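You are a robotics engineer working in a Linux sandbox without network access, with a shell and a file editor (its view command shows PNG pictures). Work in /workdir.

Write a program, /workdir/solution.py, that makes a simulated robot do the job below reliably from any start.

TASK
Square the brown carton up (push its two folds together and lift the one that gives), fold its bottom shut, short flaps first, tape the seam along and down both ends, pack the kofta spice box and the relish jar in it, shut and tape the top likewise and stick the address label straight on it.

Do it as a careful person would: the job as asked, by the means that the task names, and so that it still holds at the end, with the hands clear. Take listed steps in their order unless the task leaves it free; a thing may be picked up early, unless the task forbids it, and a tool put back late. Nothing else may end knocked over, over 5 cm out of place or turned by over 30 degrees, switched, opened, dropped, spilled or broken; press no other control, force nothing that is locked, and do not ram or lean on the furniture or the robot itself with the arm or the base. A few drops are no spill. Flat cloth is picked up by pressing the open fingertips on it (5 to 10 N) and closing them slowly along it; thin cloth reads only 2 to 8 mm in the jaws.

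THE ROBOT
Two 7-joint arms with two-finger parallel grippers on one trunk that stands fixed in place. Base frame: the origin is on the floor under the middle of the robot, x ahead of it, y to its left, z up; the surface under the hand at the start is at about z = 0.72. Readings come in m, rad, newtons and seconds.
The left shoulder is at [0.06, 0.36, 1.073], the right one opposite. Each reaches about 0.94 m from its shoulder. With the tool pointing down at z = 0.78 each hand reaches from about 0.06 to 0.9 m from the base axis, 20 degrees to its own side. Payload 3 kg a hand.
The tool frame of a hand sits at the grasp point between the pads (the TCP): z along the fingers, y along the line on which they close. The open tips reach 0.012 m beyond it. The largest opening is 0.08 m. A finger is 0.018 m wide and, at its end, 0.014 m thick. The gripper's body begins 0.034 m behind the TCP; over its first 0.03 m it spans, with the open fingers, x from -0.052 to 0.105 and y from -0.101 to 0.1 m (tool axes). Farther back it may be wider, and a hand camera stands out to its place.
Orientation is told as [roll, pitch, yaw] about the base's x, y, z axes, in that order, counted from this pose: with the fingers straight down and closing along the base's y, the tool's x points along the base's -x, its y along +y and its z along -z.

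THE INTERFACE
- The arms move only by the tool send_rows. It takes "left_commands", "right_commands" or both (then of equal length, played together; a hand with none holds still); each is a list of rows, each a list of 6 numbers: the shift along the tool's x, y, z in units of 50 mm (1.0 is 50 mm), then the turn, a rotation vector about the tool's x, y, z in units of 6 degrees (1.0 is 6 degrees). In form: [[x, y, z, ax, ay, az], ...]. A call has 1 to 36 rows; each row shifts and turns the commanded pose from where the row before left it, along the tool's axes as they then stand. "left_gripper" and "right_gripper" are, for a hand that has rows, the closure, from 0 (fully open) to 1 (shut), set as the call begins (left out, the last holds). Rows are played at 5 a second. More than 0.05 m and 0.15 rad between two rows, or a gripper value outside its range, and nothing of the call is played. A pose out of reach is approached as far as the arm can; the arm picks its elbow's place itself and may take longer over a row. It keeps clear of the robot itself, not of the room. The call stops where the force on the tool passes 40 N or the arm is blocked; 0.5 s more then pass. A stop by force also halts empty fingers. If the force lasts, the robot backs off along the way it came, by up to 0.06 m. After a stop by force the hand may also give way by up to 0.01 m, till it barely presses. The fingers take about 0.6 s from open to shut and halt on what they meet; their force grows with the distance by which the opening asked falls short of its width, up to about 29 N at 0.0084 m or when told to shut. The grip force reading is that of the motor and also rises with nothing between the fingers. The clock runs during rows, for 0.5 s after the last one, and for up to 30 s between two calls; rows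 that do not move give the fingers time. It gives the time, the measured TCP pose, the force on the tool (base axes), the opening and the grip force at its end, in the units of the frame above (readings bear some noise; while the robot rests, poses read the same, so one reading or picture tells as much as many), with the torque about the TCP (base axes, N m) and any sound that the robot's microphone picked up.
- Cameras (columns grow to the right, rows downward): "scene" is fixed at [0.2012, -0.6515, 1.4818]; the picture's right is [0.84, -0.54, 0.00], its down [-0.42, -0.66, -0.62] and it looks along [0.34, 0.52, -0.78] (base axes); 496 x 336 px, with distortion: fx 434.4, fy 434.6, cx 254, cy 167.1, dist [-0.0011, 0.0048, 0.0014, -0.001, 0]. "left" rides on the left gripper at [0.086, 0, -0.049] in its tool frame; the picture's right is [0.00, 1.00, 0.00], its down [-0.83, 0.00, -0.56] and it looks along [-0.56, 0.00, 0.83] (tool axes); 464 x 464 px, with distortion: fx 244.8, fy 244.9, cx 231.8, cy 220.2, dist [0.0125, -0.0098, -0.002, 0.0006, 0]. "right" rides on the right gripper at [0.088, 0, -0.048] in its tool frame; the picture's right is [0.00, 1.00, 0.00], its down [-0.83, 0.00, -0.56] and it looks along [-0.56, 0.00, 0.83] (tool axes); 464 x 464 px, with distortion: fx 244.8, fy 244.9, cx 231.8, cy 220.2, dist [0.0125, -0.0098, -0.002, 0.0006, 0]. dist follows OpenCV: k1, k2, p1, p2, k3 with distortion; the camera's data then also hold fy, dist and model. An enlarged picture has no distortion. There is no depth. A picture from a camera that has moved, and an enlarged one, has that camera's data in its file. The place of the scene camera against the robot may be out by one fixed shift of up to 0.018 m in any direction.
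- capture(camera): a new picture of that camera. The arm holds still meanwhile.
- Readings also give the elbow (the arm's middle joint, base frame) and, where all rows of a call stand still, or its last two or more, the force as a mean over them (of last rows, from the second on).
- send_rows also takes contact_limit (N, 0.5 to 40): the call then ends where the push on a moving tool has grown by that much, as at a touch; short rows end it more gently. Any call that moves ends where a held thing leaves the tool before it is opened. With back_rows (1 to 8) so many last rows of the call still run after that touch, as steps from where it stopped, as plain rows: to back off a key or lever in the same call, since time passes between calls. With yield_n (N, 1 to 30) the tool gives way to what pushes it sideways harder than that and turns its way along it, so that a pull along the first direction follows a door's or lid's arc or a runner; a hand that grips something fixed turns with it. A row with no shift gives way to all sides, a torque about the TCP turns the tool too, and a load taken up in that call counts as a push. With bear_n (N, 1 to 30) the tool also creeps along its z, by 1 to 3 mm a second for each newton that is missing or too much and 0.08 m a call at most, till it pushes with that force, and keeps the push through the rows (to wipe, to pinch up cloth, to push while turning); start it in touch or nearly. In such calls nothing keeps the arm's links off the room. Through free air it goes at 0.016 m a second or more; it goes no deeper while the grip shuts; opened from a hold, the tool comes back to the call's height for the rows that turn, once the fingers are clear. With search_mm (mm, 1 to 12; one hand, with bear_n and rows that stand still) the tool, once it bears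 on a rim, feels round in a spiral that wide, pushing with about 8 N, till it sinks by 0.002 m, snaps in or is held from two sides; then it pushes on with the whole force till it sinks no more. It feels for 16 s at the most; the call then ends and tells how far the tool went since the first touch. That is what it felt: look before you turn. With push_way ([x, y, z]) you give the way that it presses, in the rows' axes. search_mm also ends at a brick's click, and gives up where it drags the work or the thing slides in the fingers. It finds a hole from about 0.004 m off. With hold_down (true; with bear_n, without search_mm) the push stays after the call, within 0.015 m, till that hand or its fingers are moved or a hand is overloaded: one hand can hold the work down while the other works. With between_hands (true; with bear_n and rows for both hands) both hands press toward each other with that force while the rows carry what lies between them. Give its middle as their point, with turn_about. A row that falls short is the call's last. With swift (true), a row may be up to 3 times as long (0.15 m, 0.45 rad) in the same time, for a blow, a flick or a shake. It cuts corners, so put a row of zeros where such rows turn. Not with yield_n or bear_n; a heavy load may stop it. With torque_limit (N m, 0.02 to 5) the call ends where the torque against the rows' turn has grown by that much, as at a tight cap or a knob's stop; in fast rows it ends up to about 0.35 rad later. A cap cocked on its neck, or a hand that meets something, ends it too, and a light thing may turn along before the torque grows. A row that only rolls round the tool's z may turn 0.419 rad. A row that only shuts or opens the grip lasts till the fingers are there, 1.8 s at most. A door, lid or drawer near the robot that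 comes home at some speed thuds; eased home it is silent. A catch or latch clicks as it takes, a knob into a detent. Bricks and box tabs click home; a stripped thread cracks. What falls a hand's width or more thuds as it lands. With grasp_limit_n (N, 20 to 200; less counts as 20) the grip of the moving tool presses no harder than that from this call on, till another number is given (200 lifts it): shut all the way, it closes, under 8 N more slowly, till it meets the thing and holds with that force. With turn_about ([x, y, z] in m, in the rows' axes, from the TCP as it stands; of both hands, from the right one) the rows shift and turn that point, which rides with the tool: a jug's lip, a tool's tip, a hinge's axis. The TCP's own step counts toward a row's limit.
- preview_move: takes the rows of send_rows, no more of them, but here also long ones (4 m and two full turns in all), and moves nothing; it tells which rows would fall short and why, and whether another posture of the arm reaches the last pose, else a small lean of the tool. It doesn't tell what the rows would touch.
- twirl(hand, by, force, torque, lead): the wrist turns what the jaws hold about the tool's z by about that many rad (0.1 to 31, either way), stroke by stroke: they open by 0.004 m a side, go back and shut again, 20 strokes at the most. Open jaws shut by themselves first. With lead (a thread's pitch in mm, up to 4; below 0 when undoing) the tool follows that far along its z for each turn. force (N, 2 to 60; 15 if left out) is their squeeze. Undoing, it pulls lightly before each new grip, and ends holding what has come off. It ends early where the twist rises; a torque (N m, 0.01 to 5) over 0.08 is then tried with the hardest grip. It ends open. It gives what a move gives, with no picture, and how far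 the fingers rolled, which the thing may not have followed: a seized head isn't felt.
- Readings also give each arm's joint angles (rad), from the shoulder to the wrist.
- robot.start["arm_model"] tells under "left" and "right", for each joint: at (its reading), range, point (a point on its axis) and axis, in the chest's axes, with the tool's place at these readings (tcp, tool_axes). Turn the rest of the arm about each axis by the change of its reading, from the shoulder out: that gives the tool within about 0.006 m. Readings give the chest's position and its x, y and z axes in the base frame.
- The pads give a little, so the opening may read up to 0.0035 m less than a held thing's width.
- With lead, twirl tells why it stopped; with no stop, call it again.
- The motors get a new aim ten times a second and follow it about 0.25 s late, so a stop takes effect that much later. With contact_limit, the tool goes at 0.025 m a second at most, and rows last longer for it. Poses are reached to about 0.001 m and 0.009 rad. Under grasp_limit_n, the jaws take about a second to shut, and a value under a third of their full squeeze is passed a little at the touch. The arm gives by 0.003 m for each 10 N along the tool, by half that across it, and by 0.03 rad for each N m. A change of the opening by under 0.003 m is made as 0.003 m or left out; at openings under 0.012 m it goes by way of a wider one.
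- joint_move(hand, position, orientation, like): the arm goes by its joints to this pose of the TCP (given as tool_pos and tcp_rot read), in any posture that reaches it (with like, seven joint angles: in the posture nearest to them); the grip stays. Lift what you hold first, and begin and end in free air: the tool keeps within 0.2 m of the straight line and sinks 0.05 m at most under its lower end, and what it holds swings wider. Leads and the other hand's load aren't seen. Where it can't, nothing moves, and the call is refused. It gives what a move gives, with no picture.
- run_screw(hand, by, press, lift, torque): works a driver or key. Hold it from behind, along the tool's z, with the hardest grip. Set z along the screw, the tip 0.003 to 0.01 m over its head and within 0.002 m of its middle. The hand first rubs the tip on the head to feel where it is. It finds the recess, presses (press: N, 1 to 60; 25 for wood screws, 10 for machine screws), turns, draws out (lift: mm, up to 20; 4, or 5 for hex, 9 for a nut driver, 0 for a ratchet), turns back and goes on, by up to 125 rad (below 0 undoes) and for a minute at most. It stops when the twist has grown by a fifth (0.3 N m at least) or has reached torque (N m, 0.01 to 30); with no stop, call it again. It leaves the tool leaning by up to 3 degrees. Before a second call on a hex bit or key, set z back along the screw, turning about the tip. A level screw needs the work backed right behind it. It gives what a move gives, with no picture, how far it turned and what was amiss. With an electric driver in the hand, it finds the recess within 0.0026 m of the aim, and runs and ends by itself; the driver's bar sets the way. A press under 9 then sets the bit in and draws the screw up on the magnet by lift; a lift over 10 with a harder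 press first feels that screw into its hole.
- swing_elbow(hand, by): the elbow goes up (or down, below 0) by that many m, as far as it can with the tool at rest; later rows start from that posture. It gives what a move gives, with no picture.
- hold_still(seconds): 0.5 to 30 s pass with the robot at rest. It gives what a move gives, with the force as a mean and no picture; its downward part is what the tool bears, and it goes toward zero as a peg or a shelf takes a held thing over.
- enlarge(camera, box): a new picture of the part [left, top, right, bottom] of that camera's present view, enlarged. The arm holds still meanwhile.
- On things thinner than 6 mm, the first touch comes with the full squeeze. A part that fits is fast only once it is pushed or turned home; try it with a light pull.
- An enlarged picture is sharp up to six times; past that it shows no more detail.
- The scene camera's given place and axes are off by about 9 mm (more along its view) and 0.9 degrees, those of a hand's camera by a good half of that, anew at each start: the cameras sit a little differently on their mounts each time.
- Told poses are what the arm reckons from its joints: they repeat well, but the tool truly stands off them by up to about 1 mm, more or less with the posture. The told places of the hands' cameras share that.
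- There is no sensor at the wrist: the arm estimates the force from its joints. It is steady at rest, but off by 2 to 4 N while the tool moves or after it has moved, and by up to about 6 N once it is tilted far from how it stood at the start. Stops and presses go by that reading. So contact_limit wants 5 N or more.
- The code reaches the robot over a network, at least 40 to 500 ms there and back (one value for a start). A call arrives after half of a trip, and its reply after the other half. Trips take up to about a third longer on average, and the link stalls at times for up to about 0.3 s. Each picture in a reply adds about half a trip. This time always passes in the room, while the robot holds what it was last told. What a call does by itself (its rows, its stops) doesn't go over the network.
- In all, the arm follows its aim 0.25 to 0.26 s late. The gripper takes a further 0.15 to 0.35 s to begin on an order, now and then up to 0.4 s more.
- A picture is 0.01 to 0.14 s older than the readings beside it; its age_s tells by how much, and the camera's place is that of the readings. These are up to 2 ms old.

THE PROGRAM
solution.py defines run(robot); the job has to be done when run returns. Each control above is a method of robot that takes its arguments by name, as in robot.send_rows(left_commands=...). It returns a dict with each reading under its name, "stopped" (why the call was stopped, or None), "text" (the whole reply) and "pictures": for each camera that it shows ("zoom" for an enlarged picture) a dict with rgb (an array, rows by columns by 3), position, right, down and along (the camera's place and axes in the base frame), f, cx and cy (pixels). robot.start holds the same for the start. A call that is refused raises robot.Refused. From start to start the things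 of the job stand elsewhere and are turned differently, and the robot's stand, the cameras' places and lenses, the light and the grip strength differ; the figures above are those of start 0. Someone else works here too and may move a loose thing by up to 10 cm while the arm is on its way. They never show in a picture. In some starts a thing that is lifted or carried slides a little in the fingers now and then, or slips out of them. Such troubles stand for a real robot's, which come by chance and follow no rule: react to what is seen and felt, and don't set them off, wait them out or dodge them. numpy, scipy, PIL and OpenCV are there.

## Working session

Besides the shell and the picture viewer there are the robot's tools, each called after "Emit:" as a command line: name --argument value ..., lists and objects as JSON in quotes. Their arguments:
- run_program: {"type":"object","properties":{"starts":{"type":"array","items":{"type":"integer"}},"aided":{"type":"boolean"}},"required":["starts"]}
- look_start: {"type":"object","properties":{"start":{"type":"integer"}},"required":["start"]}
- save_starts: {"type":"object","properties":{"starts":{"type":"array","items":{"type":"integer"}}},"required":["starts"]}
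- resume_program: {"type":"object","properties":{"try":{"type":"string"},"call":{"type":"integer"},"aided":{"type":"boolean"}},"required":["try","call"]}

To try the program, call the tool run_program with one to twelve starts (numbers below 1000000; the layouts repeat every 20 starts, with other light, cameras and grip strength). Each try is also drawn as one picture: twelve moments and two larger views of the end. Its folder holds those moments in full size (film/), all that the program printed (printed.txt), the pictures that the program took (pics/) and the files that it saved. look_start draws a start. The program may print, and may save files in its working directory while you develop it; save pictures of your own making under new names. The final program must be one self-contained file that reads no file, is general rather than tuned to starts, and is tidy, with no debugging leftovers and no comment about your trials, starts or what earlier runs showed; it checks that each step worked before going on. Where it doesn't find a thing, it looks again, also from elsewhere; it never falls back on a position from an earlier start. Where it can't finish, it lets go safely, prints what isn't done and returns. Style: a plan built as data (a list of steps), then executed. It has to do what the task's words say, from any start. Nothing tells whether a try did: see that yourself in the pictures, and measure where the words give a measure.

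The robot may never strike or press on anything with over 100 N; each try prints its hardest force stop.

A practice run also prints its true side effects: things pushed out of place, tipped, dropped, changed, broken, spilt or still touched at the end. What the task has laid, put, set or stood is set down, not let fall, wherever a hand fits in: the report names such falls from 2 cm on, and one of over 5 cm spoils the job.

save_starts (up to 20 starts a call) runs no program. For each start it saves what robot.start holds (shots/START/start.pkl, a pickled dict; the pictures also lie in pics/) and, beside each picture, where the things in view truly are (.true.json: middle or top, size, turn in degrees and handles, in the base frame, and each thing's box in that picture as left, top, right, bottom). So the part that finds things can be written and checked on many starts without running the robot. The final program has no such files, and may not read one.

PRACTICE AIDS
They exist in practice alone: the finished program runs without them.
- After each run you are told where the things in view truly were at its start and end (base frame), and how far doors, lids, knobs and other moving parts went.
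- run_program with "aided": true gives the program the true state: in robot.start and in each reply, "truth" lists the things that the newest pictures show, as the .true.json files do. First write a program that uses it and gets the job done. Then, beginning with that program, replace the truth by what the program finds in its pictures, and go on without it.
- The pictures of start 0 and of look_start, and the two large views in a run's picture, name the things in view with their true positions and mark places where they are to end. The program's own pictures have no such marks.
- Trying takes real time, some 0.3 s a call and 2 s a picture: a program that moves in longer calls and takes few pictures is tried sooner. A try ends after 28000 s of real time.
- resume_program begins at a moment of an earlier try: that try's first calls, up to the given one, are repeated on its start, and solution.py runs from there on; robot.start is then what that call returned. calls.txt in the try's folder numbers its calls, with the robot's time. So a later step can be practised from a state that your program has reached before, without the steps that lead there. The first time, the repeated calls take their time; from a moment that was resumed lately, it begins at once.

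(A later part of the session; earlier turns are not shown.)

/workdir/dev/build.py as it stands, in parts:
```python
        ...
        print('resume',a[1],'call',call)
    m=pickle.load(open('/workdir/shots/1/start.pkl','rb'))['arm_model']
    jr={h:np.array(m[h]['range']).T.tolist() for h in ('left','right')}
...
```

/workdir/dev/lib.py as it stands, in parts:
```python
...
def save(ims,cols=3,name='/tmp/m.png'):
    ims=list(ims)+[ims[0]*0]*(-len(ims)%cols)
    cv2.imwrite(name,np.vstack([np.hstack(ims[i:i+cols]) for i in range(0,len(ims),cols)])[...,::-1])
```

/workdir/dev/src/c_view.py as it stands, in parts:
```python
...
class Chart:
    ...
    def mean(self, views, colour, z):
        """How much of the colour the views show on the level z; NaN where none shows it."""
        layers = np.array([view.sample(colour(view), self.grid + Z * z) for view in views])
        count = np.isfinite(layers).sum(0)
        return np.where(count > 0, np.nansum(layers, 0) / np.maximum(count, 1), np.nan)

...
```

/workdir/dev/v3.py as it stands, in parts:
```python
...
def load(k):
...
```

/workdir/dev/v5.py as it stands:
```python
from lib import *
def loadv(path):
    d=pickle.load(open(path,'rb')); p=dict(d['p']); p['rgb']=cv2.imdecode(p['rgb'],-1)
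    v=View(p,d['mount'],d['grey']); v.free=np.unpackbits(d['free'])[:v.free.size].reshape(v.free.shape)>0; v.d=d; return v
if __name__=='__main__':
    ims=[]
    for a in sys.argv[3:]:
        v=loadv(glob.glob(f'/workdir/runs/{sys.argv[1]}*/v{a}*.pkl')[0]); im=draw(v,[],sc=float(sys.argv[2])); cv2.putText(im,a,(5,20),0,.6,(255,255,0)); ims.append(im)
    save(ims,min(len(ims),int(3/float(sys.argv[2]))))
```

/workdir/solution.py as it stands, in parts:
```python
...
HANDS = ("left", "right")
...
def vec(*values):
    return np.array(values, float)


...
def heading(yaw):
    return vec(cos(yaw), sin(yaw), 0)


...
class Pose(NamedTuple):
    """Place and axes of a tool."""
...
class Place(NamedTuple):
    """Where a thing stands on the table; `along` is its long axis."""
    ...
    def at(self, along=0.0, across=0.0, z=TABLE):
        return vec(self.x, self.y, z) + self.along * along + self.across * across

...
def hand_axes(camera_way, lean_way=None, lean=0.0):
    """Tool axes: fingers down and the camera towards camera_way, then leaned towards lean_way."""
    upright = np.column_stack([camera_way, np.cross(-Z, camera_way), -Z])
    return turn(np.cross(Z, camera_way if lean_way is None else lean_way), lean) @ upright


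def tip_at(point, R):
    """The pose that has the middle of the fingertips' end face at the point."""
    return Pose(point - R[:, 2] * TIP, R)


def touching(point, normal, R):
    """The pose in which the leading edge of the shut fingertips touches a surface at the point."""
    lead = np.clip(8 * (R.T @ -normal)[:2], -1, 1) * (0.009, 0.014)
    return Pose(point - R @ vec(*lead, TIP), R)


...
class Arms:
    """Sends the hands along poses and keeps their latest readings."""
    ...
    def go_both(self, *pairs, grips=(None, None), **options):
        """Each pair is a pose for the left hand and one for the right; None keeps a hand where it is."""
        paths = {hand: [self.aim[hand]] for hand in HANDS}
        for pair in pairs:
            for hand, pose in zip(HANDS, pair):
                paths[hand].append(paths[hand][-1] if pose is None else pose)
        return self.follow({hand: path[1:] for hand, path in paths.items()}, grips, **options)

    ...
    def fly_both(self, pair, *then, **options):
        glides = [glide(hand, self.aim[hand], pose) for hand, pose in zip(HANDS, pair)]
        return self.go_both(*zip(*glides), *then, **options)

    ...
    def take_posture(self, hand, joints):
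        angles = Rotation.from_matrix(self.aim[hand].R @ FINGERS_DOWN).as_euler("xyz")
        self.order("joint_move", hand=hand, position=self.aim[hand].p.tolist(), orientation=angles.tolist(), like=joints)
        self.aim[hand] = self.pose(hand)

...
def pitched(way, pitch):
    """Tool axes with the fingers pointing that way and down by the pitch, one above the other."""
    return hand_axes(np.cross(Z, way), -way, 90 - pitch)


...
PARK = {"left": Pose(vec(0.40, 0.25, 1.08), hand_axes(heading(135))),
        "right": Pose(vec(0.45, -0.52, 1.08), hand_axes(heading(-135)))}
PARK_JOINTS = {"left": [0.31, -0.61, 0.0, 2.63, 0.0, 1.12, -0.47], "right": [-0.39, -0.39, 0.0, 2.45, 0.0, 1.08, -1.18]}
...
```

View /tmp/m.png

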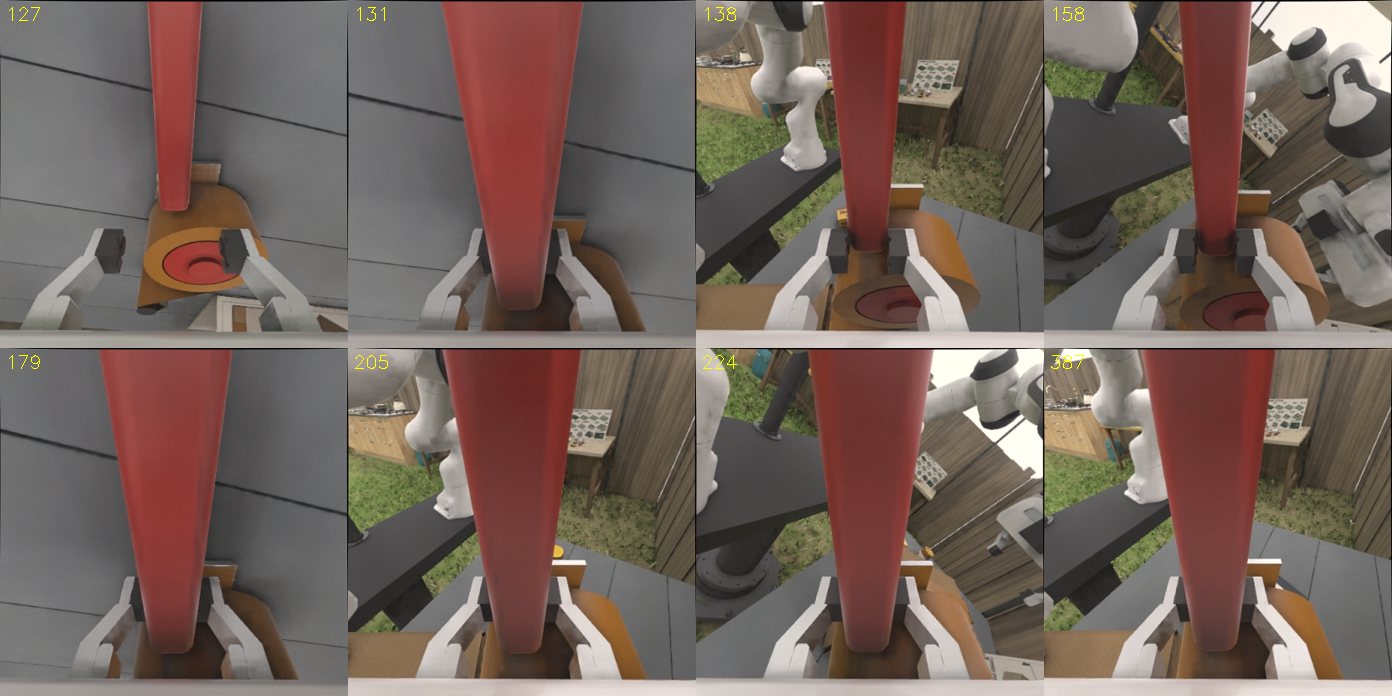

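```bash
cd /workdir/dev && cat > t_gun.py <<'E'
from v5 import *
def feats(v):
    red=((v.redness>0.22)&(v.yellowness<0.45*v.redness)).astype(np.uint8)
    red=cv2.morphologyEx(red,cv2.MORPH_OPEN,np.ones((5,5),np.uint8))
    n,lab=cv2.connectedComponents(red); part=lab==lab[100,232] if lab[100,232] else lab<0
    w=part.sum(1); return w[20:60].mean(),w[200:240].mean(),(w>20).sum(),part
ims=[]
for f in sorted(glob.glob('/workdir/runs/0[78]*/v*r.pkl')):
    d=pickle.load(open(f,'rb'))
    if 'measure_gun' not in d['where']: continue
    v=loadv(f); g=d['T'].get('red tape gun'); p,R=d['pose']['right']
    a,b,c,part=feats(v); print(f[14:],np.round(R.T@(np.array(g['centre'])-p)*1000,1),round(a,1),round(b,1),c)
    im=(np.clip(v.rgb*110,0,255)).astype(np.uint8); im[part]=im[part]//2+np.array([0,100,0],np.uint8); ims.append(cv2.resize(im,None,fx=.35,fy=.35))
save(ims[:48],8)
E
python t_gun.py
```

```text
074_start1/v285r.pkl [-31.6  17.1  -2.9] 184.5 124.5 400
074_start1/v292r.pkl [-31.2  16.7  -0. ] 233.2 145.8 396
075_start21/v120r.pkl [-31.6  16.6  -4.2] 229.4 153.1 429
075_start21/v127r.pkl [-34.  17.  -4.] 259.6 166.3 423
077_start21/v298r.pkl [-29.5  17.3  -3. ] 216.9 145.4 420
080_start22/v131r.pkl [-36.   17.2  -4.6] 178.5 119.8 411
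080_start22/v138r.pkl [-34.   16.9  23.9] 104.4 67.6 335
080_start22/v158r.pkl [-38.6  17.   22.3] 92.5 65.7 341
080_start22/v179r.pkl [-35.1  17.2  -3. ] 168.4 113.7 405
080_start22/v198r.pkl [-34.2  16.7  -3.1] 173.0 115.8 405
080_start22/v205r.pkl [-34.9  17.3  -2.3] 174.6 114.3 406
080_start22/v224r.pkl [-34.8  16.7  -2.3] 155.3 106.7 404
080_start22/v380r.pkl [-34.   17.8  -2.1] 167.7 112.6 402
080_start22/v387r.pkl [-34.8  17.3  -1.7] 168.7 110.9 402
080_start22/v406r.pkl [-35.2  16.2  -1.9] 167.4 111.2 402
080_start23/v127r.pkl [-33.2  16.9  -4. ] 229.1 154.2 423
080_start23/v134r.pkl [-32.9  16.8  -3.8] 228.3 151.5 424
080_start23/v153r.pkl [-34.7  16.3  -4.5] 214.4 146.5 424
080_start23/v297r.pkl [-32.7  17.5  -1.7] 211.2 142.2 413
080_start23/v304r.pkl [-32.   17.2  -2.1] 212.6 140.4 413
080_start23/v323r.pkl [-34.   17.6  -1.5] 213.0 142.9 416
080_start28/v122r.pkl [-31.2  16.9  -2.8] 205.2 138.2 407
080_start28/v129r.pkl [-31.4  17.8  -3.3] 204.6 135.8 406
080_start28/v148r.pkl [-31.2  17.   -2.5] 193.8 133.1 407
080_start28/v289r.pkl [-33.   17.3  -3.2] 206.3 138.8 418
080_start28/v296r.pkl [-31.6  16.9  -2.6] 205.9 136.4 408
080_start28/v333r.pkl [-31.7  17.   -2.9] 208.8 139.8 411
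080_start28/v340r.pkl [-30.8  17.9  -3. ] 207.9 137.0 405
080_start28/v360r.pkl [-31.7  26.3   5. ] 0.0 0.0 0
080_start28/v381r.pkl [-30.2  17.6  -3.6] 209.5 141.1 408
080_start28/v388r.pkl [-29.9  16.6  -4. ] 208.3 138.2 407
080_start28/v408r.pkl [-32.   26.2   4.2] 0.0 0.0 0
080_start28/v429r.pkl [-31.4  16.8  -4.3] 213.8 144.0 416
080_start28/v436r.pkl [-31.7  17.4  -4.9] 212.8 141.5 411
080_start31/v152r.pkl [-32.4  18.   -3.6] 220.4 148.3 423
080_start31/v159r.pkl [-34.1  17.   -4.3] 226.5 149.4 423
```

View /tmp/m.png

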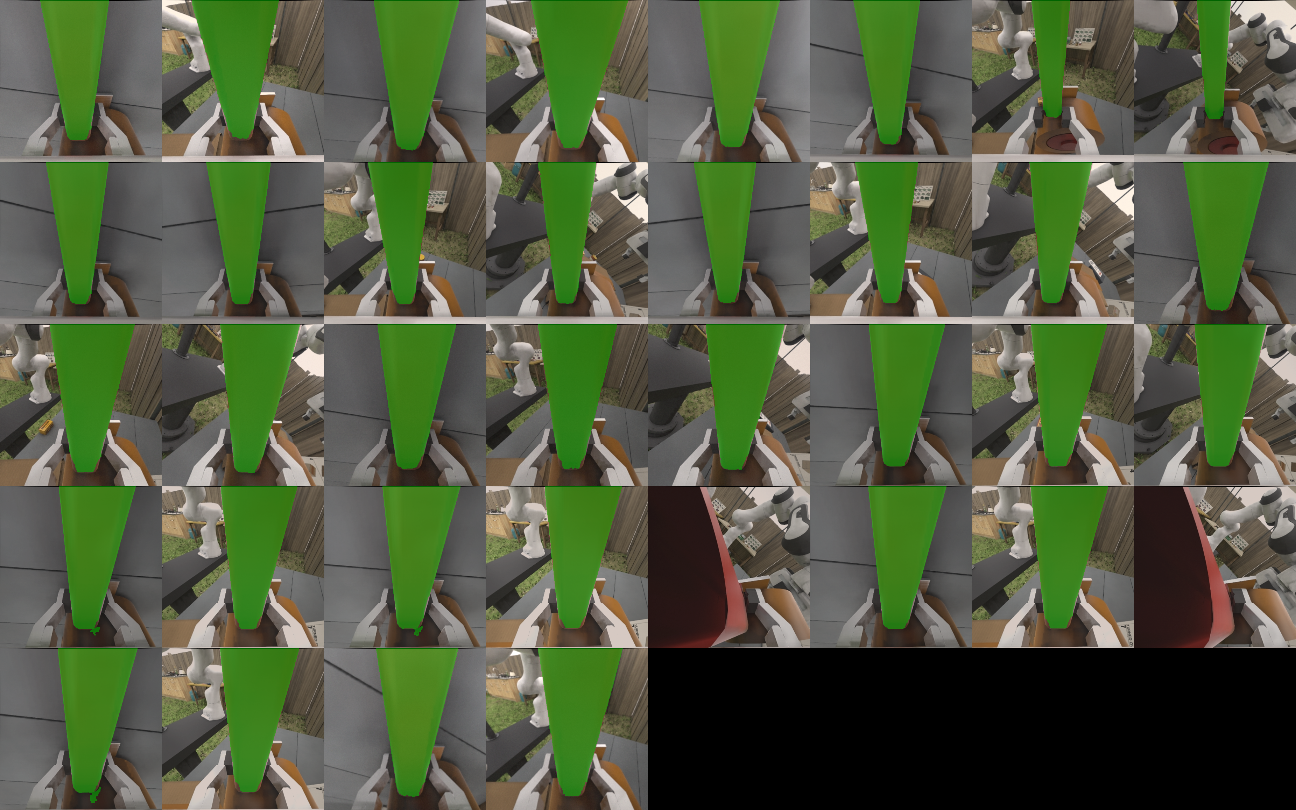

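```bash
cd /workdir/dev && cat dry.py; cat lays.py; cat lib.py
```

```text
"""dry run on known layouts: no physics, no pictures; reports joint limits and clearances. dry.py layouts..."""
from lays import *
import kin, traceback
ARM={h:kin.Arm(h) for h in HANDS}
class Mock:
    class Refused(Exception): pass
    def __init__(s,k):
        s.start=pickle.load(open(f'/workdir/shots/{k}/start.pkl','rb')); s.o=dict(s.start); s.q={h:vec(*s.start[h+'_joint angles']) for h in HANDS}
        s.P={h:Pose(vec(*s.start[h+'_tool_pos']),Rotation.from_euler('xyz',s.start[h+'_tcp_rot']).as_matrix()@FINGERS_DOWN) for h in HANDS}; s.t=0; s.bad={}; s.n=0
    def flag(s,kind,val):
        f=sys._getframe(2)
        while f.f_code.co_name in ('follow','go','go_both','fly','fly_both','rise','look_from','roll'): f=f.f_back
        key=(s.step,f'{f.f_code.co_name}:{f.f_lineno}',kind); s.bad[key]=min(s.bad.get(key,9),val)
    def send_rows(s,**kw):
        hs=[h for h in HANDS if h+'_commands' in kw]; s.n+=1; s.t+=.8
        for h in hs:
            g=kw.get(h+'_gripper')
            if g is not None:
                w=0.08*(1-g); J=s.job
                if g==1 and J.held and J.held[1]==h: w=THICKNESS.get(J.held[0],.003)
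                elif g==1: w=.003
                s.o[h+'_width']=w
        rows=list(zip(*[kw[h+'_commands'] for h in hs]))
        for i,rr in enumerate(rows):
            s.t+=.2
            for h,r in zip(hs,rr):
                r=vec(*r); assert np.linalg.norm(r[:3])<=1 and np.linalg.norm(r[3:])*6<8.59
                p,R=s.P[h]; s.P[h]=Pose(p+R@r[:3]*.05,R@Rotation.from_rotvec(r[3:]*6,degrees=True).as_matrix())
            if not KIN: continue
            for h in hs:
                p,R=s.P[h]; last=s.__dict__.setdefault('last',{}).get(h)
                if last is not None and i<len(rows)-1 and np.linalg.norm(last.p-p)<.025 and np.abs(last.R-R).max()<.1: continue
                s.last[h]=s.P[h]; a=ARM[h]; q,e1,e2=a.ik(s.q[h],p,R,8); 
                if e1>.002: q,e1,e2=a.ik(q,p,R,20)
                if e1>.002:
                    for q1 in (s.q[h],a.q0):
                        q2=a.ik(q1,p,R,60)
                        if q2[1]<e1-.001: q,e1,e2=q2
                        if e1<.002: break
                if e1<.002 and q[3]>.35: s.q[h]=q
                m=np.minimum(q-a.lo,a.hi-q)
                if e1+e2*.002>.003: s.flag(h[0]+'REACH'+f'j{m.argmin()+1}',-e1-e2*.002)
                elif m.min()<.08: s.flag(h[0]+f'j{m.argmin()+1}',m.min())
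                pts=hand_points([s.P[h]],round(s.o[h+'_width'],2))
                if h=='right' and s.job.held and s.job.held[0]=='gun':
                    gp=np.concatenate([b.points() for b in gun_blocks(s.P[h])]); pts=np.concatenate([pts,gp])
                    if sys._getframe(2).f_back.f_code.co_name!='roll' and clearance(pts,[Block.standing(s.job.carton,(-END,END),(-SIDE,SIDE),(0,s.job.rim-TABLE+.005))])<.008: s.flag('gun-carton',clearance(pts,s.job.shapes['carton']))
                o=[x for x in HANDS if x!=h][0]
                for name,sh in s.job.shapes.items():
                    if name!='carton' and name not in s.free and not (name in('jar','box','gun') and np.linalg.norm(p[:2]-s.job.places[name][:2])<.06):
                        c=clearance(pts,sh)
                        if c<.005: s.flag(h[0]+'-'+name,c)
                c=clearance(pts,hand_blocks(s.P[o],s.o[o+'_width']))
                if c<.015: s.flag('hands',c)
                A,B=a.fk(q)[2],ARM[o].fk(s.q[o])[2]
                d=min(np.linalg.norm(u-v) for u in (A[3],A[4],(A[3]+A[4])/2) for v in (B[3],B[4],(B[3]+B[4])/2))
                if d<.215: s.flag('arms',d)
        for h in HANDS: s.o[h+'_tool_pos']=s.P[h].p; s.o[h+'_tcp_rot']=Rotation.from_matrix(s.P[h].R@FINGERS_DOWN).as_euler('xyz')
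        return dict(s.o,stopped=None,text='heard: rip, snap')
def _seek(job,name,views=(),near=None,roughly=False): job.note(name,job.places[name]); return job.places[name]
def _ml(job,guess,shear): job.watch(guess.at(z=TABLE+.17)); job.note('carton',guess); job.shear=88
def _ms(job,flaps=None,guess=None,views=None):
    flaps=job.flaps=job.flaps if flaps is None else flaps; p=guess or job.carton; job.watch(p.at(z=job.rim)); half=SIDE+FLAP*sin(max(0,-min(flaps))); job.note('carton',p,[Block.standing(p,(-END,END),(-half,half),(0,job.rim+FLAP-TABLE))]); return [0]
import lib; lib.measure_gun_grip=lambda job: GUN_GRIP; lib.fit_outline=lambda v,o,g,*a:(vec(*g),1); lib.tape_shows=lambda *a:True; lib.interior=lambda *a:0; lib.changed_area=lambda *a:1
Job.untwist=lambda job: None; Job.look=lambda job,hand: 0; Job.confirm=lambda job,name,hand: None; Job.seek=_seek; Job.measure_lying=_ml; Job.measure_standing=_ms
if os.path.exists('dry_extra.py'): exec(open('dry_extra.py').read())
KIN=sys.argv[1]=='kin'; L=layouts(); ims=[]
for k in (map(int,sys.argv[2:]) if sys.argv[2:] else range(20)):
    r=Mock(k); job=r.job=Job(r); P=dict(L[k]); job.table=P.pop('table'); t0=time.time(); r.step=0; r.free=()
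    for n,p in P.items(): job.note(n,p)
    job.arms.fly_both([PARK[h] for h in HANDS]); ex=[]; moves=0; before=dict(job.places)
    for r.step,st in list(enumerate(PLAN))[1:]:
        r.free=('label',) if 'label' in st.name else ()
        try: (r.step in(1,2) and st.done(job)) or st.action(job)
        except Exception as e: print('  EXC',st.name,repr(e)); traceback.print_exc(limit=-2); break
        for n in ('jar','box'):
            if job.places[n]!=before[n]: moves+=1; ex.append((block_faces(n,job.places[n]),(0,0,255) if r.step<3 else (200,0,200)))
        before=dict(job.places)
    S_=job.spots; fixed=[b for n in ('label','gun','leaflet') for b in blocks_of(n,P[n])]; w=S_['work']
    print(k,f"slide {S_['square'].distance(P['carton'])*1000:.0f} sq {clearance(placed(squaring_room(),S_['square']),fixed)*1000:.0f} stand {np.round(S_['stand'][:2],2)} work {np.round(w,3)} room {clearance(w.at(z=0)+working_room(w.yaw),fixed)*1000:.0f} reach {reach_margin('right',taping_extremes(w,RIM_INVERTED)+taping_extremes(w,RIM_UPRIGHT))*1000:.0f} moves {moves} t={r.t:.0f}s cpu {time.time()-t0:.0f}",'; '.join(f'{a} {b} {c} {v:.3f}' for (a,b,c),v in r.bad.items() if not (c=='hands' and v>.004 or c=='arms' and v>.195 or c=='gun-carton' and v>-.005 or c[1]=='j' and v>.03)),flush=True)
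    ex+=[(lying_faces(S_['square']),(0,120,0)),(standing_faces((*w,90,*OPEN),RIM_INVERTED),(0,0,0)),(standing_faces((*S_['stand'],90,*OPEN),RIM_INVERTED),(0,160,160))]
    im=paint(L[k],ex); cv2.putText(im,str(k),(5,20),0,.6,(0,0,0)); ims.append(im)
save(ims,5)
from lib import *
import json,os
EDGE={0:(.354,.398),1:(.354,.394),2:(.302,.398),3:(.306,.446),4:(.302,.346),5:(.354,.498),6:(.402,.446),7:(.302,.346),8:(.302,.446),9:(.406,.394),18:(.402,.394)}
def layouts():
    L={}
    for k in range(20):
        T={}
        for f in glob.glob(f'/workdir/shots/{k}/pics/*.true.json'):
            for x in json.load(open(f))['things']: T[x['name']]=x
        if k<10: T.update(pickle.load(open(f'/workdir/runs/052_start{k}/L3.pkl','rb'))[1])
        P={n:true_place(T,n) for n in ('carton','label','gun','leaflet','jar','box')}
        if k in EDGE: P['table']=Place(*EDGE[k])
        for f in sorted(glob.glob('/workdir/runs/*_start*/state1.pkl')):
            if int(f.split('_start')[1].split('/')[0])%20==k:
                for n,v in pickle.load(open(f,'rb'))[1]['places'].items():
                    if P.get(n) is None: P[n]=Place(*v[1])
        if k==11 and not P['gun']: P['gun']=Place(.452,-.475,31)
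        if k==6 and not P['leaflet']: P['leaflet']=Place(.83,-.25,0)
        P.setdefault('table',None)
        if P['table'] is None: P['table']=Place(round((P['carton'].x-.2)/.05)*.05+(.05 if k==11 else 0),.4)
        if P['gun'] is None: P['gun']=Place(P['carton'].x,-.62,15)
        if P['leaflet'] is None: P['leaflet']=Place(P['carton'].x+.22,-.25,0)
        L[k]=P
    return L
S=290
def px(p): return np.rint(np.stack([(0.55-p[...,1])*S,(1.05-p[...,0])*S],-1)*16).astype(np.int32)
def paint(P,extra=()):
    im=np.full((int(.85*S),int(1.35*S),3),235,np.uint8); t=P['table']
    cv2.fillConvexPoly(im,px(quad(t.at(),t.along*.9,-t.across*1.4)),(190,190,190),shift=4)
    for f in lying_faces(P['carton']): cv2.fillConvexPoly(im,px(f),(190,150,100),shift=4)
    for n,c in (('leaflet',(255,255,255)),('label',(60,60,70)),('gun',(200,40,40)),('jar',(250,220,0)),('box',(230,140,0))):
        for f in block_faces(n,P[n]): cv2.fillConvexPoly(im,px(f),c,shift=4)
    for faces,c in extra:
        for f in faces: cv2.polylines(im,[px(f)],True,c,1,cv2.LINE_AA,4)
    for x,y in ((.5,0),(.5,-.2),(.5,-.4)): cv2.circle(im,tuple(int(v) for v in px(vec(x,y,0))//16),1,(0,0,255))
    im[0]=0; im[:,0]=0
    return im
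if __name__=='__main__':
    ims=[]
    for k,P in layouts().items():
        im=paint(P); cv2.putText(im,str(k),(5,20),0,.6,(0,0,0)); ims.append(im)
    save(ims,5)
import glob,pickle,sys,time
exec(compile(''.join(open(f).read().rstrip('\n')+'\n\n' for f in sorted(glob.glob('/workdir/dev/src/[a-y]_*.py'))),'/workdir/solution.py','exec'))
np.set_printoptions(precision=4, suppress=True, linewidth=200)
CAM_P,CAM_R=CAMERA
def mkview(p,mount=None,grey=None,opening=0.08):
    v=View(p,np.zeros(6) if mount is None else mount,grey); R=v.told_axes@CAM_R.T; v.hide(hand_blocks(Pose(v.told_place-R@CAM_P,R),opening,False)); return v
def true_place(T,name):
    n,d={'carton':('brown carton',0),'label':('address label',90),'jar':('relish jar',0),'box':('kofta spice box',0),'gun':('red tape gun',0),'leaflet':('leaflet',90)}[name]
    if n not in T: return None
    p=Place(*T[n]['centre'][:2],T[n]['yaw']+d)
    return p.shifted(-0.0965) if name=='leaflet' else p
def err(name,p,t):
    if p is None: return f'{name}:NONE'
    if t is None: return f'{name}:?'
    d=t.axes.T@(p.at()-t.at())*1000
    return f'{name}:{d[0]:.1f},{d[1]:.1f},'+('' if name=='jar' else f'{wrap(p.yaw-t.yaw,180):.1f}')
def draw(v,faces,im=None,col=(0,255,0),sc=1):
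    if im is None: im=cv2.resize(np.clip(v.rgb*120,0,255).astype(np.uint8),None,fx=sc,fy=sc,interpolation=cv2.INTER_CUBIC)
    for f in faces: cv2.polylines(im,[np.rint(((v.project(f)+.5)*sc-.5)*16).astype(np.int32)],True,col,1,cv2.LINE_AA,4)
    return im
def save(ims,cols=3,name='/tmp/m.png'):
    ims=list(ims)+[ims[0]*0]*(-len(ims)%cols)
    cv2.imwrite(name,np.vstack([np.hstack(ims[i:i+cols]) for i in range(0,len(ims),cols)])[...,::-1])
```

```bash
cd /workdir/dev && (python dry.py nokin 0 1 2 3 4 5 6 7 8 9 > /tmp/d1.txt & python dry.py nokin 10 11 12 13 14 15 16 17 18 19 > /tmp/d2.txt; wait); cut -c1-150 /tmp/d1.txt /tmp/d2.txt; python lays.py
cat > e46.py <<'E'
# arm-arm rule
def run(robot):
    import pickle
    a=Arms(robot); out=[]
    def attempt(name,L0,R0,L1,R1):
        try:
            a.fly_both([L0,R0]); 
            for h in HANDS: pass
            a.go_both((L1,R1),step=0.01)
            t='ok'
        except Trouble as e: t=str(e)
        o=a.reply; out.append((name,t,o['left_joint angles'],o['right_joint angles'],o['left_tool_pos'],o['right_tool_pos'])); print(name,t[-70:])
        for P in ([L0,R0],[PARK[h] for h in HANDS]):
            try: a.fly_both(P)
            except Trouble as e: print('   back',str(e)[-70:])
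        for h in HANDS: a.take_posture(h,PARK_JOINTS[h])
    c=Place(.48,-.17,30)
    Lp=lambda al,ac=0.034,z=1.0,p=39: tip_at(c.at(al,ac,z),pitched(c.along,p))
    Rp=touching(c.at(.06,0.0,1.0),Z,hand_axes(heading(142),lean=-38))
    attempt('label park',Lp(0,.1),PARK['right'],Lp(-.2),None)
    attempt('label low',Lp(0,.1,.93),PARK['right'],Lp(-.2,z=.93),None)
    attempt('label pin',Lp(-.05,.1),Rp,Lp(-.2),None)
    up=lambda x,y,yaw,z=1.05: Pose(vec(x,y,z),hand_axes(heading(yaw)))
    attempt('upright',up(.39,-.02,120),up(.55,-.32,-60),up(.455,-.13,120),up(.49,-.2,-60))
    attempt('upright2',up(.5,0,90),up(.5,-.3,-90),up(.5,-.11,90),up(.5,-.18,-90))
    attempt('cross',up(.3,0,135),up(.62,-.3,-135),up(.3,-.4,135),None)
    attempt('cross2',up(.62,0,135),up(.35,-.3,-135),None,up(.35,.1,-135))
    attempt('roof',tip_at(vec(.3,0,1.0),pitched(heading(-13),45)),PARK['right'],tip_at(vec(.25,-.3,1.0),pitched(heading(-13),45)),None)
    pickle.dump(out,open('out.pkl','wb'))
E
cat src/[a-y]_*.py e46.py > ../solution.py
```

```text
0 slide 42 sq 12 stand [ 0.52 -0.14] work [ 0.52  -0.175 25.   ] room 21 reach 20 moves 1 t=695s cpu 5 
1 slide 75 sq 16 stand [ 0.52 -0.14] work [ 0.52  -0.175 25.   ] room 32 reach 20 moves 2 t=686s cpu 6 
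2 slide 64 sq 13 stand [ 0.48 -0.16] work [ 0.49 -0.16 30.  ] room 25 reach 21 moves 1 t=667s cpu 6 
3 slide 47 sq 12 stand [ 0.5  -0.16] work [ 0.52  -0.175 25.   ] room 21 reach 20 moves 1 t=663s cpu 5 
4 slide 95 sq 17 stand [ 0.48 -0.18] work [ 0.48 -0.22 25.  ] room 20 reach 22 moves 1 t=669s cpu 6 
5 slide 101 sq 9 stand [ 0.52 -0.1 ] work [ 0.52 -0.1  30.  ] room 20 reach 18 moves 1 t=669s cpu 6 
6 slide 75 sq 16 stand [ 0.58 -0.06] work [ 0.55 -0.16 20.  ] room 20 reach 16 moves 1 t=662s cpu 5 
7 slide 101 sq 15 stand [ 0.46 -0.2 ] work [ 0.45  -0.235 30.   ] room 20 reach 26 moves 1 t=661s cpu 6 
8 slide 62 sq -5 stand [ 0.48 -0.18] work [ 0.47 -0.19 30.  ] room 16 reach 23 moves 0 t=636s cpu 5 
9 slide 64 sq 17 stand [ 0.56 -0.1 ] work [ 0.55 -0.16 20.  ] room 20 reach 16 moves 1 t=661s cpu 6 
10 slide 108 sq 24 stand [ 0.56 -0.12] work [ 0.54  -0.175 25.   ] room 29 reach 21 moves 2 t=685s cpu 7 
11 slide 128 sq 4 stand [ 0.44 -0.18] work [ 0.45  -0.175 30.   ] room 0 reach 5 moves 2 t=690s cpu 6 
12 slide 75 sq 37 stand [ 0.52 -0.14] work [ 0.52  -0.175 25.   ] room 28 reach 20 moves 2 t=710s cpu 8 
13 slide 21 sq 15 stand [ 0.5  -0.16] work [ 0.5  -0.16 30.  ] room 22 reach 22 moves 1 t=662s cpu 5 
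14 slide 117 sq 20 stand [ 0.56 -0.12] work [ 0.54  -0.175 20.   ] room 22 reach 17 moves 1 t=661s cpu 5 
15 slide 42 sq 23 stand [ 0.56 -0.1 ] work [ 0.54  -0.175 25.   ] room 27 reach 21 moves 2 t=683s cpu 7 
16 slide 30 sq 16 stand [ 0.58 -0.06] work [ 0.54  -0.115 25.   ] room 16 reach 16 moves 1 t=667s cpu 6 
17 slide 109 sq 15 stand [ 0.48 -0.18] work [ 0.47  -0.175 30.   ] room 21 reach 22 moves 2 t=691s cpu 7 
18 slide 186 sq 12 stand [ 0.58 -0.08] work [ 0.55 -0.16 20.  ] room 18 reach 16 moves 1 t=659s cpu 6 
19 slide 76 sq 19 stand [ 0.52 -0.14] work [ 0.52  -0.175 25.   ] room 36 reach 20 moves 1 t=662s cpu 5 
```

View /tmp/m.png

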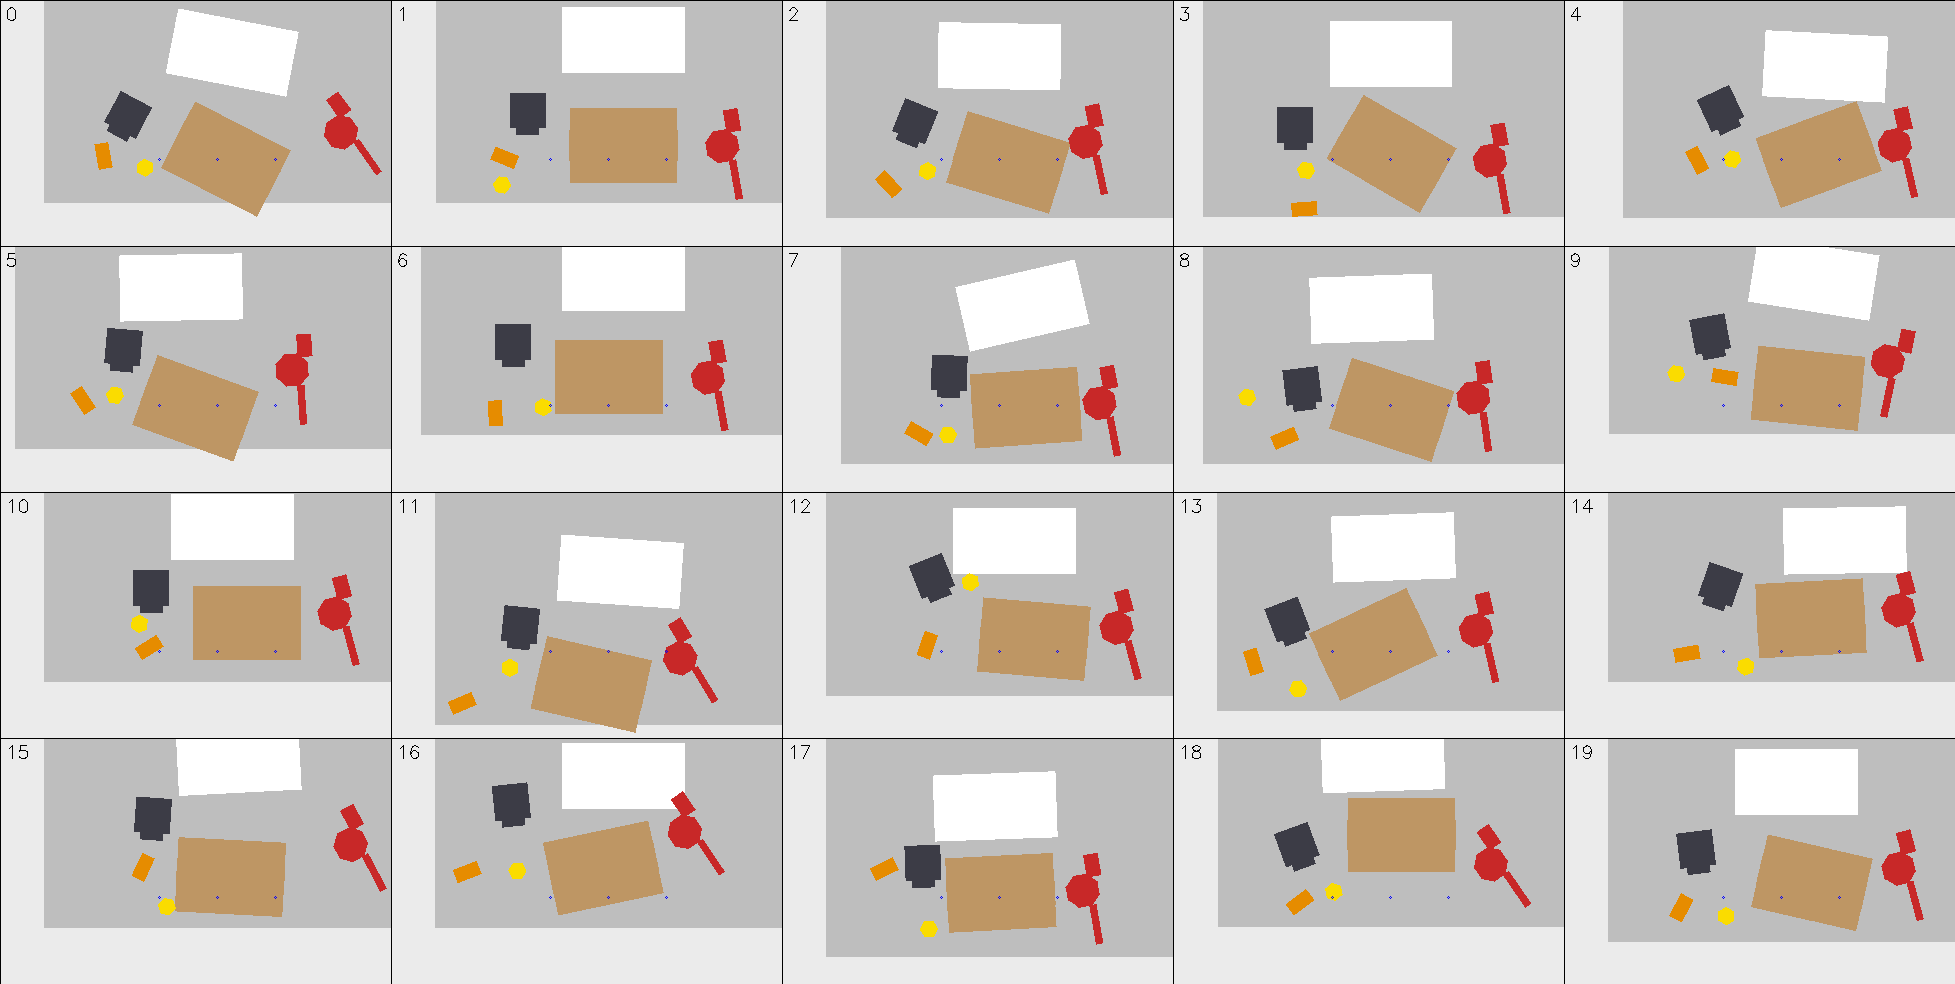

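Emit:
run_program --starts '[1]' --aided true

```text
start 1: the program ran to its end; ended at 138 s after 48 calls; force stops 0; side effects: none; picture: runs/081_start1/film.png
truly, at the start (base frame, m): brown carton middle [0.55, -0.175, 0.722], turned -90.0 degrees; kofta spice box middle [0.508, 0.16, 0.74], turned 68.0 degrees; brown carton inside top [0.505, -0.175, 0.798], turned -90.0 degrees; relish jar middle [0.414, 0.169, 0.752], turned 52.0 degrees; address label middle [0.645, 0.08, 0.795], turned -90.0 degrees; brown carton back wall middle [0.55, -0.325, 0.731], turned to 178.0 degrees (shut 90.0, open 0.0); brown carton left wall middle [0.55, -0.14, 0.728], turned to 2.0 degrees (shut 90.0, open 0.0); brown carton back top flap middle [0.639, -0.325, 0.731], turned to 0.0 degrees (shut 90.0, open 0.0); brown carton front top flap middle [0.639, -0.175, 0.722], turned to 0.0 degrees (shut 90.0, open 0.0); brown carton left top flap middle [0.635, -0.14, 0.728], turned to 0.0 degrees (shut 90.0, open 0.0); brown carton back bottom flap middle [0.461, -0.325, 0.731], turned to 0.0 degrees (shut 90.0, open 0.0); brown carton front bottom flap middle [0.461, -0.175, 0.722], turned to 0.0 degrees (shut 90.0, open 0.0); label feeder middle [0.671, 0.08, 0.757], turned -90.0 degrees; brown carton left bottom flap middle [0.465, -0.14, 0.728], turned to 0.0 degrees (shut 90.0, open 0.0); brown carton right bottom flap middle [0.465, -0.36, 0.724], turned to -0.0 degrees (shut 90.0, open 0.0); leaflet middle [0.899, -0.25, 0.853], turned -90.0 degrees
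truly, at the end (base frame, m): brown carton middle [0.55, -0.175, 0.722], turned -90.0 degrees; kofta spice box middle [0.508, 0.16, 0.74], turned 68.0 degrees; brown carton inside top [0.505, -0.175, 0.798], turned -90.0 degrees; relish jar middle [0.414, 0.169, 0.752], turned 52.0 degrees; address label middle [0.645, 0.08, 0.795], turned -90.0 degrees; red tape gun middle [0.514, -0.606, 0.749], turned 10.0 degrees; brown carton right bottom flap middle [0.465, -0.36, 0.724], turned to -0.0 degrees (shut 90.0, open 0.0); brown carton back bottom flap middle [0.461, -0.325, 0.731], turned to 0.0 degrees (shut 90.0, open 0.0); brown carton right wall middle [0.55, -0.36, 0.724], turned to 2.0 degrees (shut 90.0, open 0.0); brown carton back wall middle [0.55, -0.325, 0.731], turned to 178.0 degrees (shut 90.0, open 0.0); brown carton back top flap middle [0.639, -0.325, 0.731], turned to 0.0 degrees (shut 90.0, open 0.0)
truly, parts that move: brown carton back wall turns from 90 (shut) to 0 (open) degrees: 178 at the start, 178 to 178 on the way, 178 at the end; brown carton left wall turns from 90 (shut) to 0 (open) degrees: 2 at the start, 2 to 2 on the way, 2 at the end; brown carton back top flap turns from 90 (shut) to 0 (open) degrees: 0 at the start, 0 to 0 on the way, 0 at the end; brown carton front top flap turns from 90 (shut) to 0 (open) degrees: 0 at the start, 0 to 0 on the way, 0 at the end; brown carton left top flap turns from 90 (shut) to 0 (open) degrees: 0 at the start, 0 to 0 on the way, 0 at the end; brown carton back bottom flap turns from 90 (shut) to 0 (open) degrees: 0 at the start, 0 to 0 on the way, 0 at the end; brown carton front bottom flap turns from 90 (shut) to 0 (open) degrees: 0 at the start, 0 to 0 on the way, 0 at the end; brown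 carton left bottom flap turns from 90 (shut) to 0 (open) degrees: 0 at the start, 0 to 0 on the way, 0 at the end
label park row 18: the arm would meet the other arm; short by 0.01 m and 0.0 rad)
label low ow 10: the arm would meet the other arm; short by 0.007 m and 0.0 rad)
label pin row 8: the arm would meet the other arm; short by 0.008 m and 0.0 rad)
upright row 9: the arm would meet the other arm; short by 0.003 m and 0.0 rad)
upright2 d (arm near the other arm); the commanded pose is now the measured one
cross ow 28: the arm would meet the other arm; short by 0.009 m and 0.0 rad)
cross2 ow 33: the arm would meet the other arm; short by 0.009 m and 0.0 rad)
roof ow 23: the arm would meet the other arm; short by 0.009 m and 0.0 rad)
```

```bash
cd /workdir/dev && cat > k12.py <<'E'
import pickle,kin,numpy as np
A={h:kin.Arm(h,pickle.load(open('/workdir/shots/1/start.pkl','rb'))) for h in ('left','right')}
def seg(a,b,c,d):
    t=np.linspace(0,1,41)[:,None]; P=a+(b-a)*t; Q=c+(d-c)*t; D=np.linalg.norm(P[:,None]-Q[None],axis=2); i=np.unravel_index(D.argmin(),D.shape); return D.min(),i[0]/40,i[1]/40
for name,t,ql,qr,pl,pr in pickle.load(open('/workdir/runs/081_start1/out.pkl','rb')):
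    L=A['left'].fk(np.array(ql)); R=A['right'].fk(np.array(qr)); l=np.vstack([L[2],L[0]]); r=np.vstack([R[2],R[0]])
    D=np.linalg.norm(l[:,None]-r[None],axis=2); o=np.dstack(np.unravel_index(np.argsort(D.ravel()),D.shape))[0][:7]
    print(name,np.round(pl,3),' '.join(f'L{i+1}R{j+1}:{D[i,j]*1000:.0f}' for i,j in o))
    S=[(1,3),(3,4),(4,6),(6,7)]
    print('     ',sorted([(round(seg(l[a],l[b],r[c],r[d])[0]*1000),f'L{a+1}{b+1}R{c+1}{d+1}',*seg(l[a],l[b],r[c],r[d])[1:]) for a,b in S for c,d in S])[:3].__repr__().replace('np.float64',''))
print(np.round(l,3))
E
python k12.py
```

```text
label park [ 0.313 -0.209  1.008] L7R1:217 L7R2:217 L5R2:219 L5R1:219 L6R1:219 L6R2:219 L8R2:302
      [(203, 'L45R24', (1.0), (0.25)), (203, 'L57R24', (0.0), (0.25)), (217, 'L78R24', (0.0), (0.0))]
label low [ 0.362 -0.153  0.938] L5R2:266 L5R1:266 L6R1:266 L6R2:266 L7R1:298 L7R2:298 L7R8:371
      [(263, 'L45R24', (1.0), (0.1)), (263, 'L57R24', (0.0), (0.1)), (298, 'L78R24', (0.0), (0.0))]
label pin [ 0.337 -0.169  1.008] L8R8:198 L5R4:249 L6R4:249 L6R1:259 L6R2:259 L5R2:259 L5R1:259
      [(194, 'L45R24', (1.0), (0.525)), (194, 'L57R24', (0.0), (0.525)), (198, 'L78R78', (1.0), (1.0))]
upright [ 0.429 -0.088  1.05 ] L8R8:175 L7R7:175 L7R8:201 L8R7:202 L7R5:223 L7R6:223 L5R5:272
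      [(175, 'L57R57', (1.0), (1.0)), (175, 'L57R78', (1.0), (0.0)), (175, 'L78R57', (0.0), (1.0))]
upright2 [ 0.499 -0.087  1.048] L7R7:118 L8R8:118 L7R8:153 L8R7:156 L7R5:198 L7R6:198 L6R7:228
      [(118, 'L57R57', (1.0), (1.0)), (118, 'L57R78', (1.0), (0.025)), (118, 'L78R57', (0.0), (1.0))]
cross [ 0.302 -0.265  1.049] L6R4:248 L5R4:248 L7R6:259 L7R5:259 L8R2:261 L8R1:261 L7R1:271
      [(171, 'L57R45', (0.375), (0.475)), (178, 'L45R45', (1.0), (0.45)), (189, 'L78R45', (0.0), (0.55))]
cross2 [ 0.62  -0.001  1.051] L6R7:228 L5R7:228 L8R8:269 L7R7:269 L5R5:282 L5R6:282 L6R6:282
      [(195, 'L45R57', (0.7), (0.925)), (195, 'L45R78', (0.7), (0.0)), (228, 'L57R57', (0.0), (1.0))]
roof [ 0.257 -0.212  1.008] L7R1:207 L7R2:207 L8R2:254 L8R1:254 L5R2:288 L5R1:288 L6R1:288
      [(207, 'L57R24', (1.0), (0.0)), (207, 'L78R24', (0.0), (0.0)), (275, 'L45R24', (1.0), (0.275))]
[[ 0.06   0.36   1.073]
 [ 0.06   0.36   1.073]
 [-0.063  0.282  1.354]
 [-0.037  0.205  1.343]
 [ 0.135 -0.095  1.157]
 [ 0.135 -0.095  1.157]
 [ 0.188 -0.197  1.079]
 [ 0.257 -0.212  1.009]]
```

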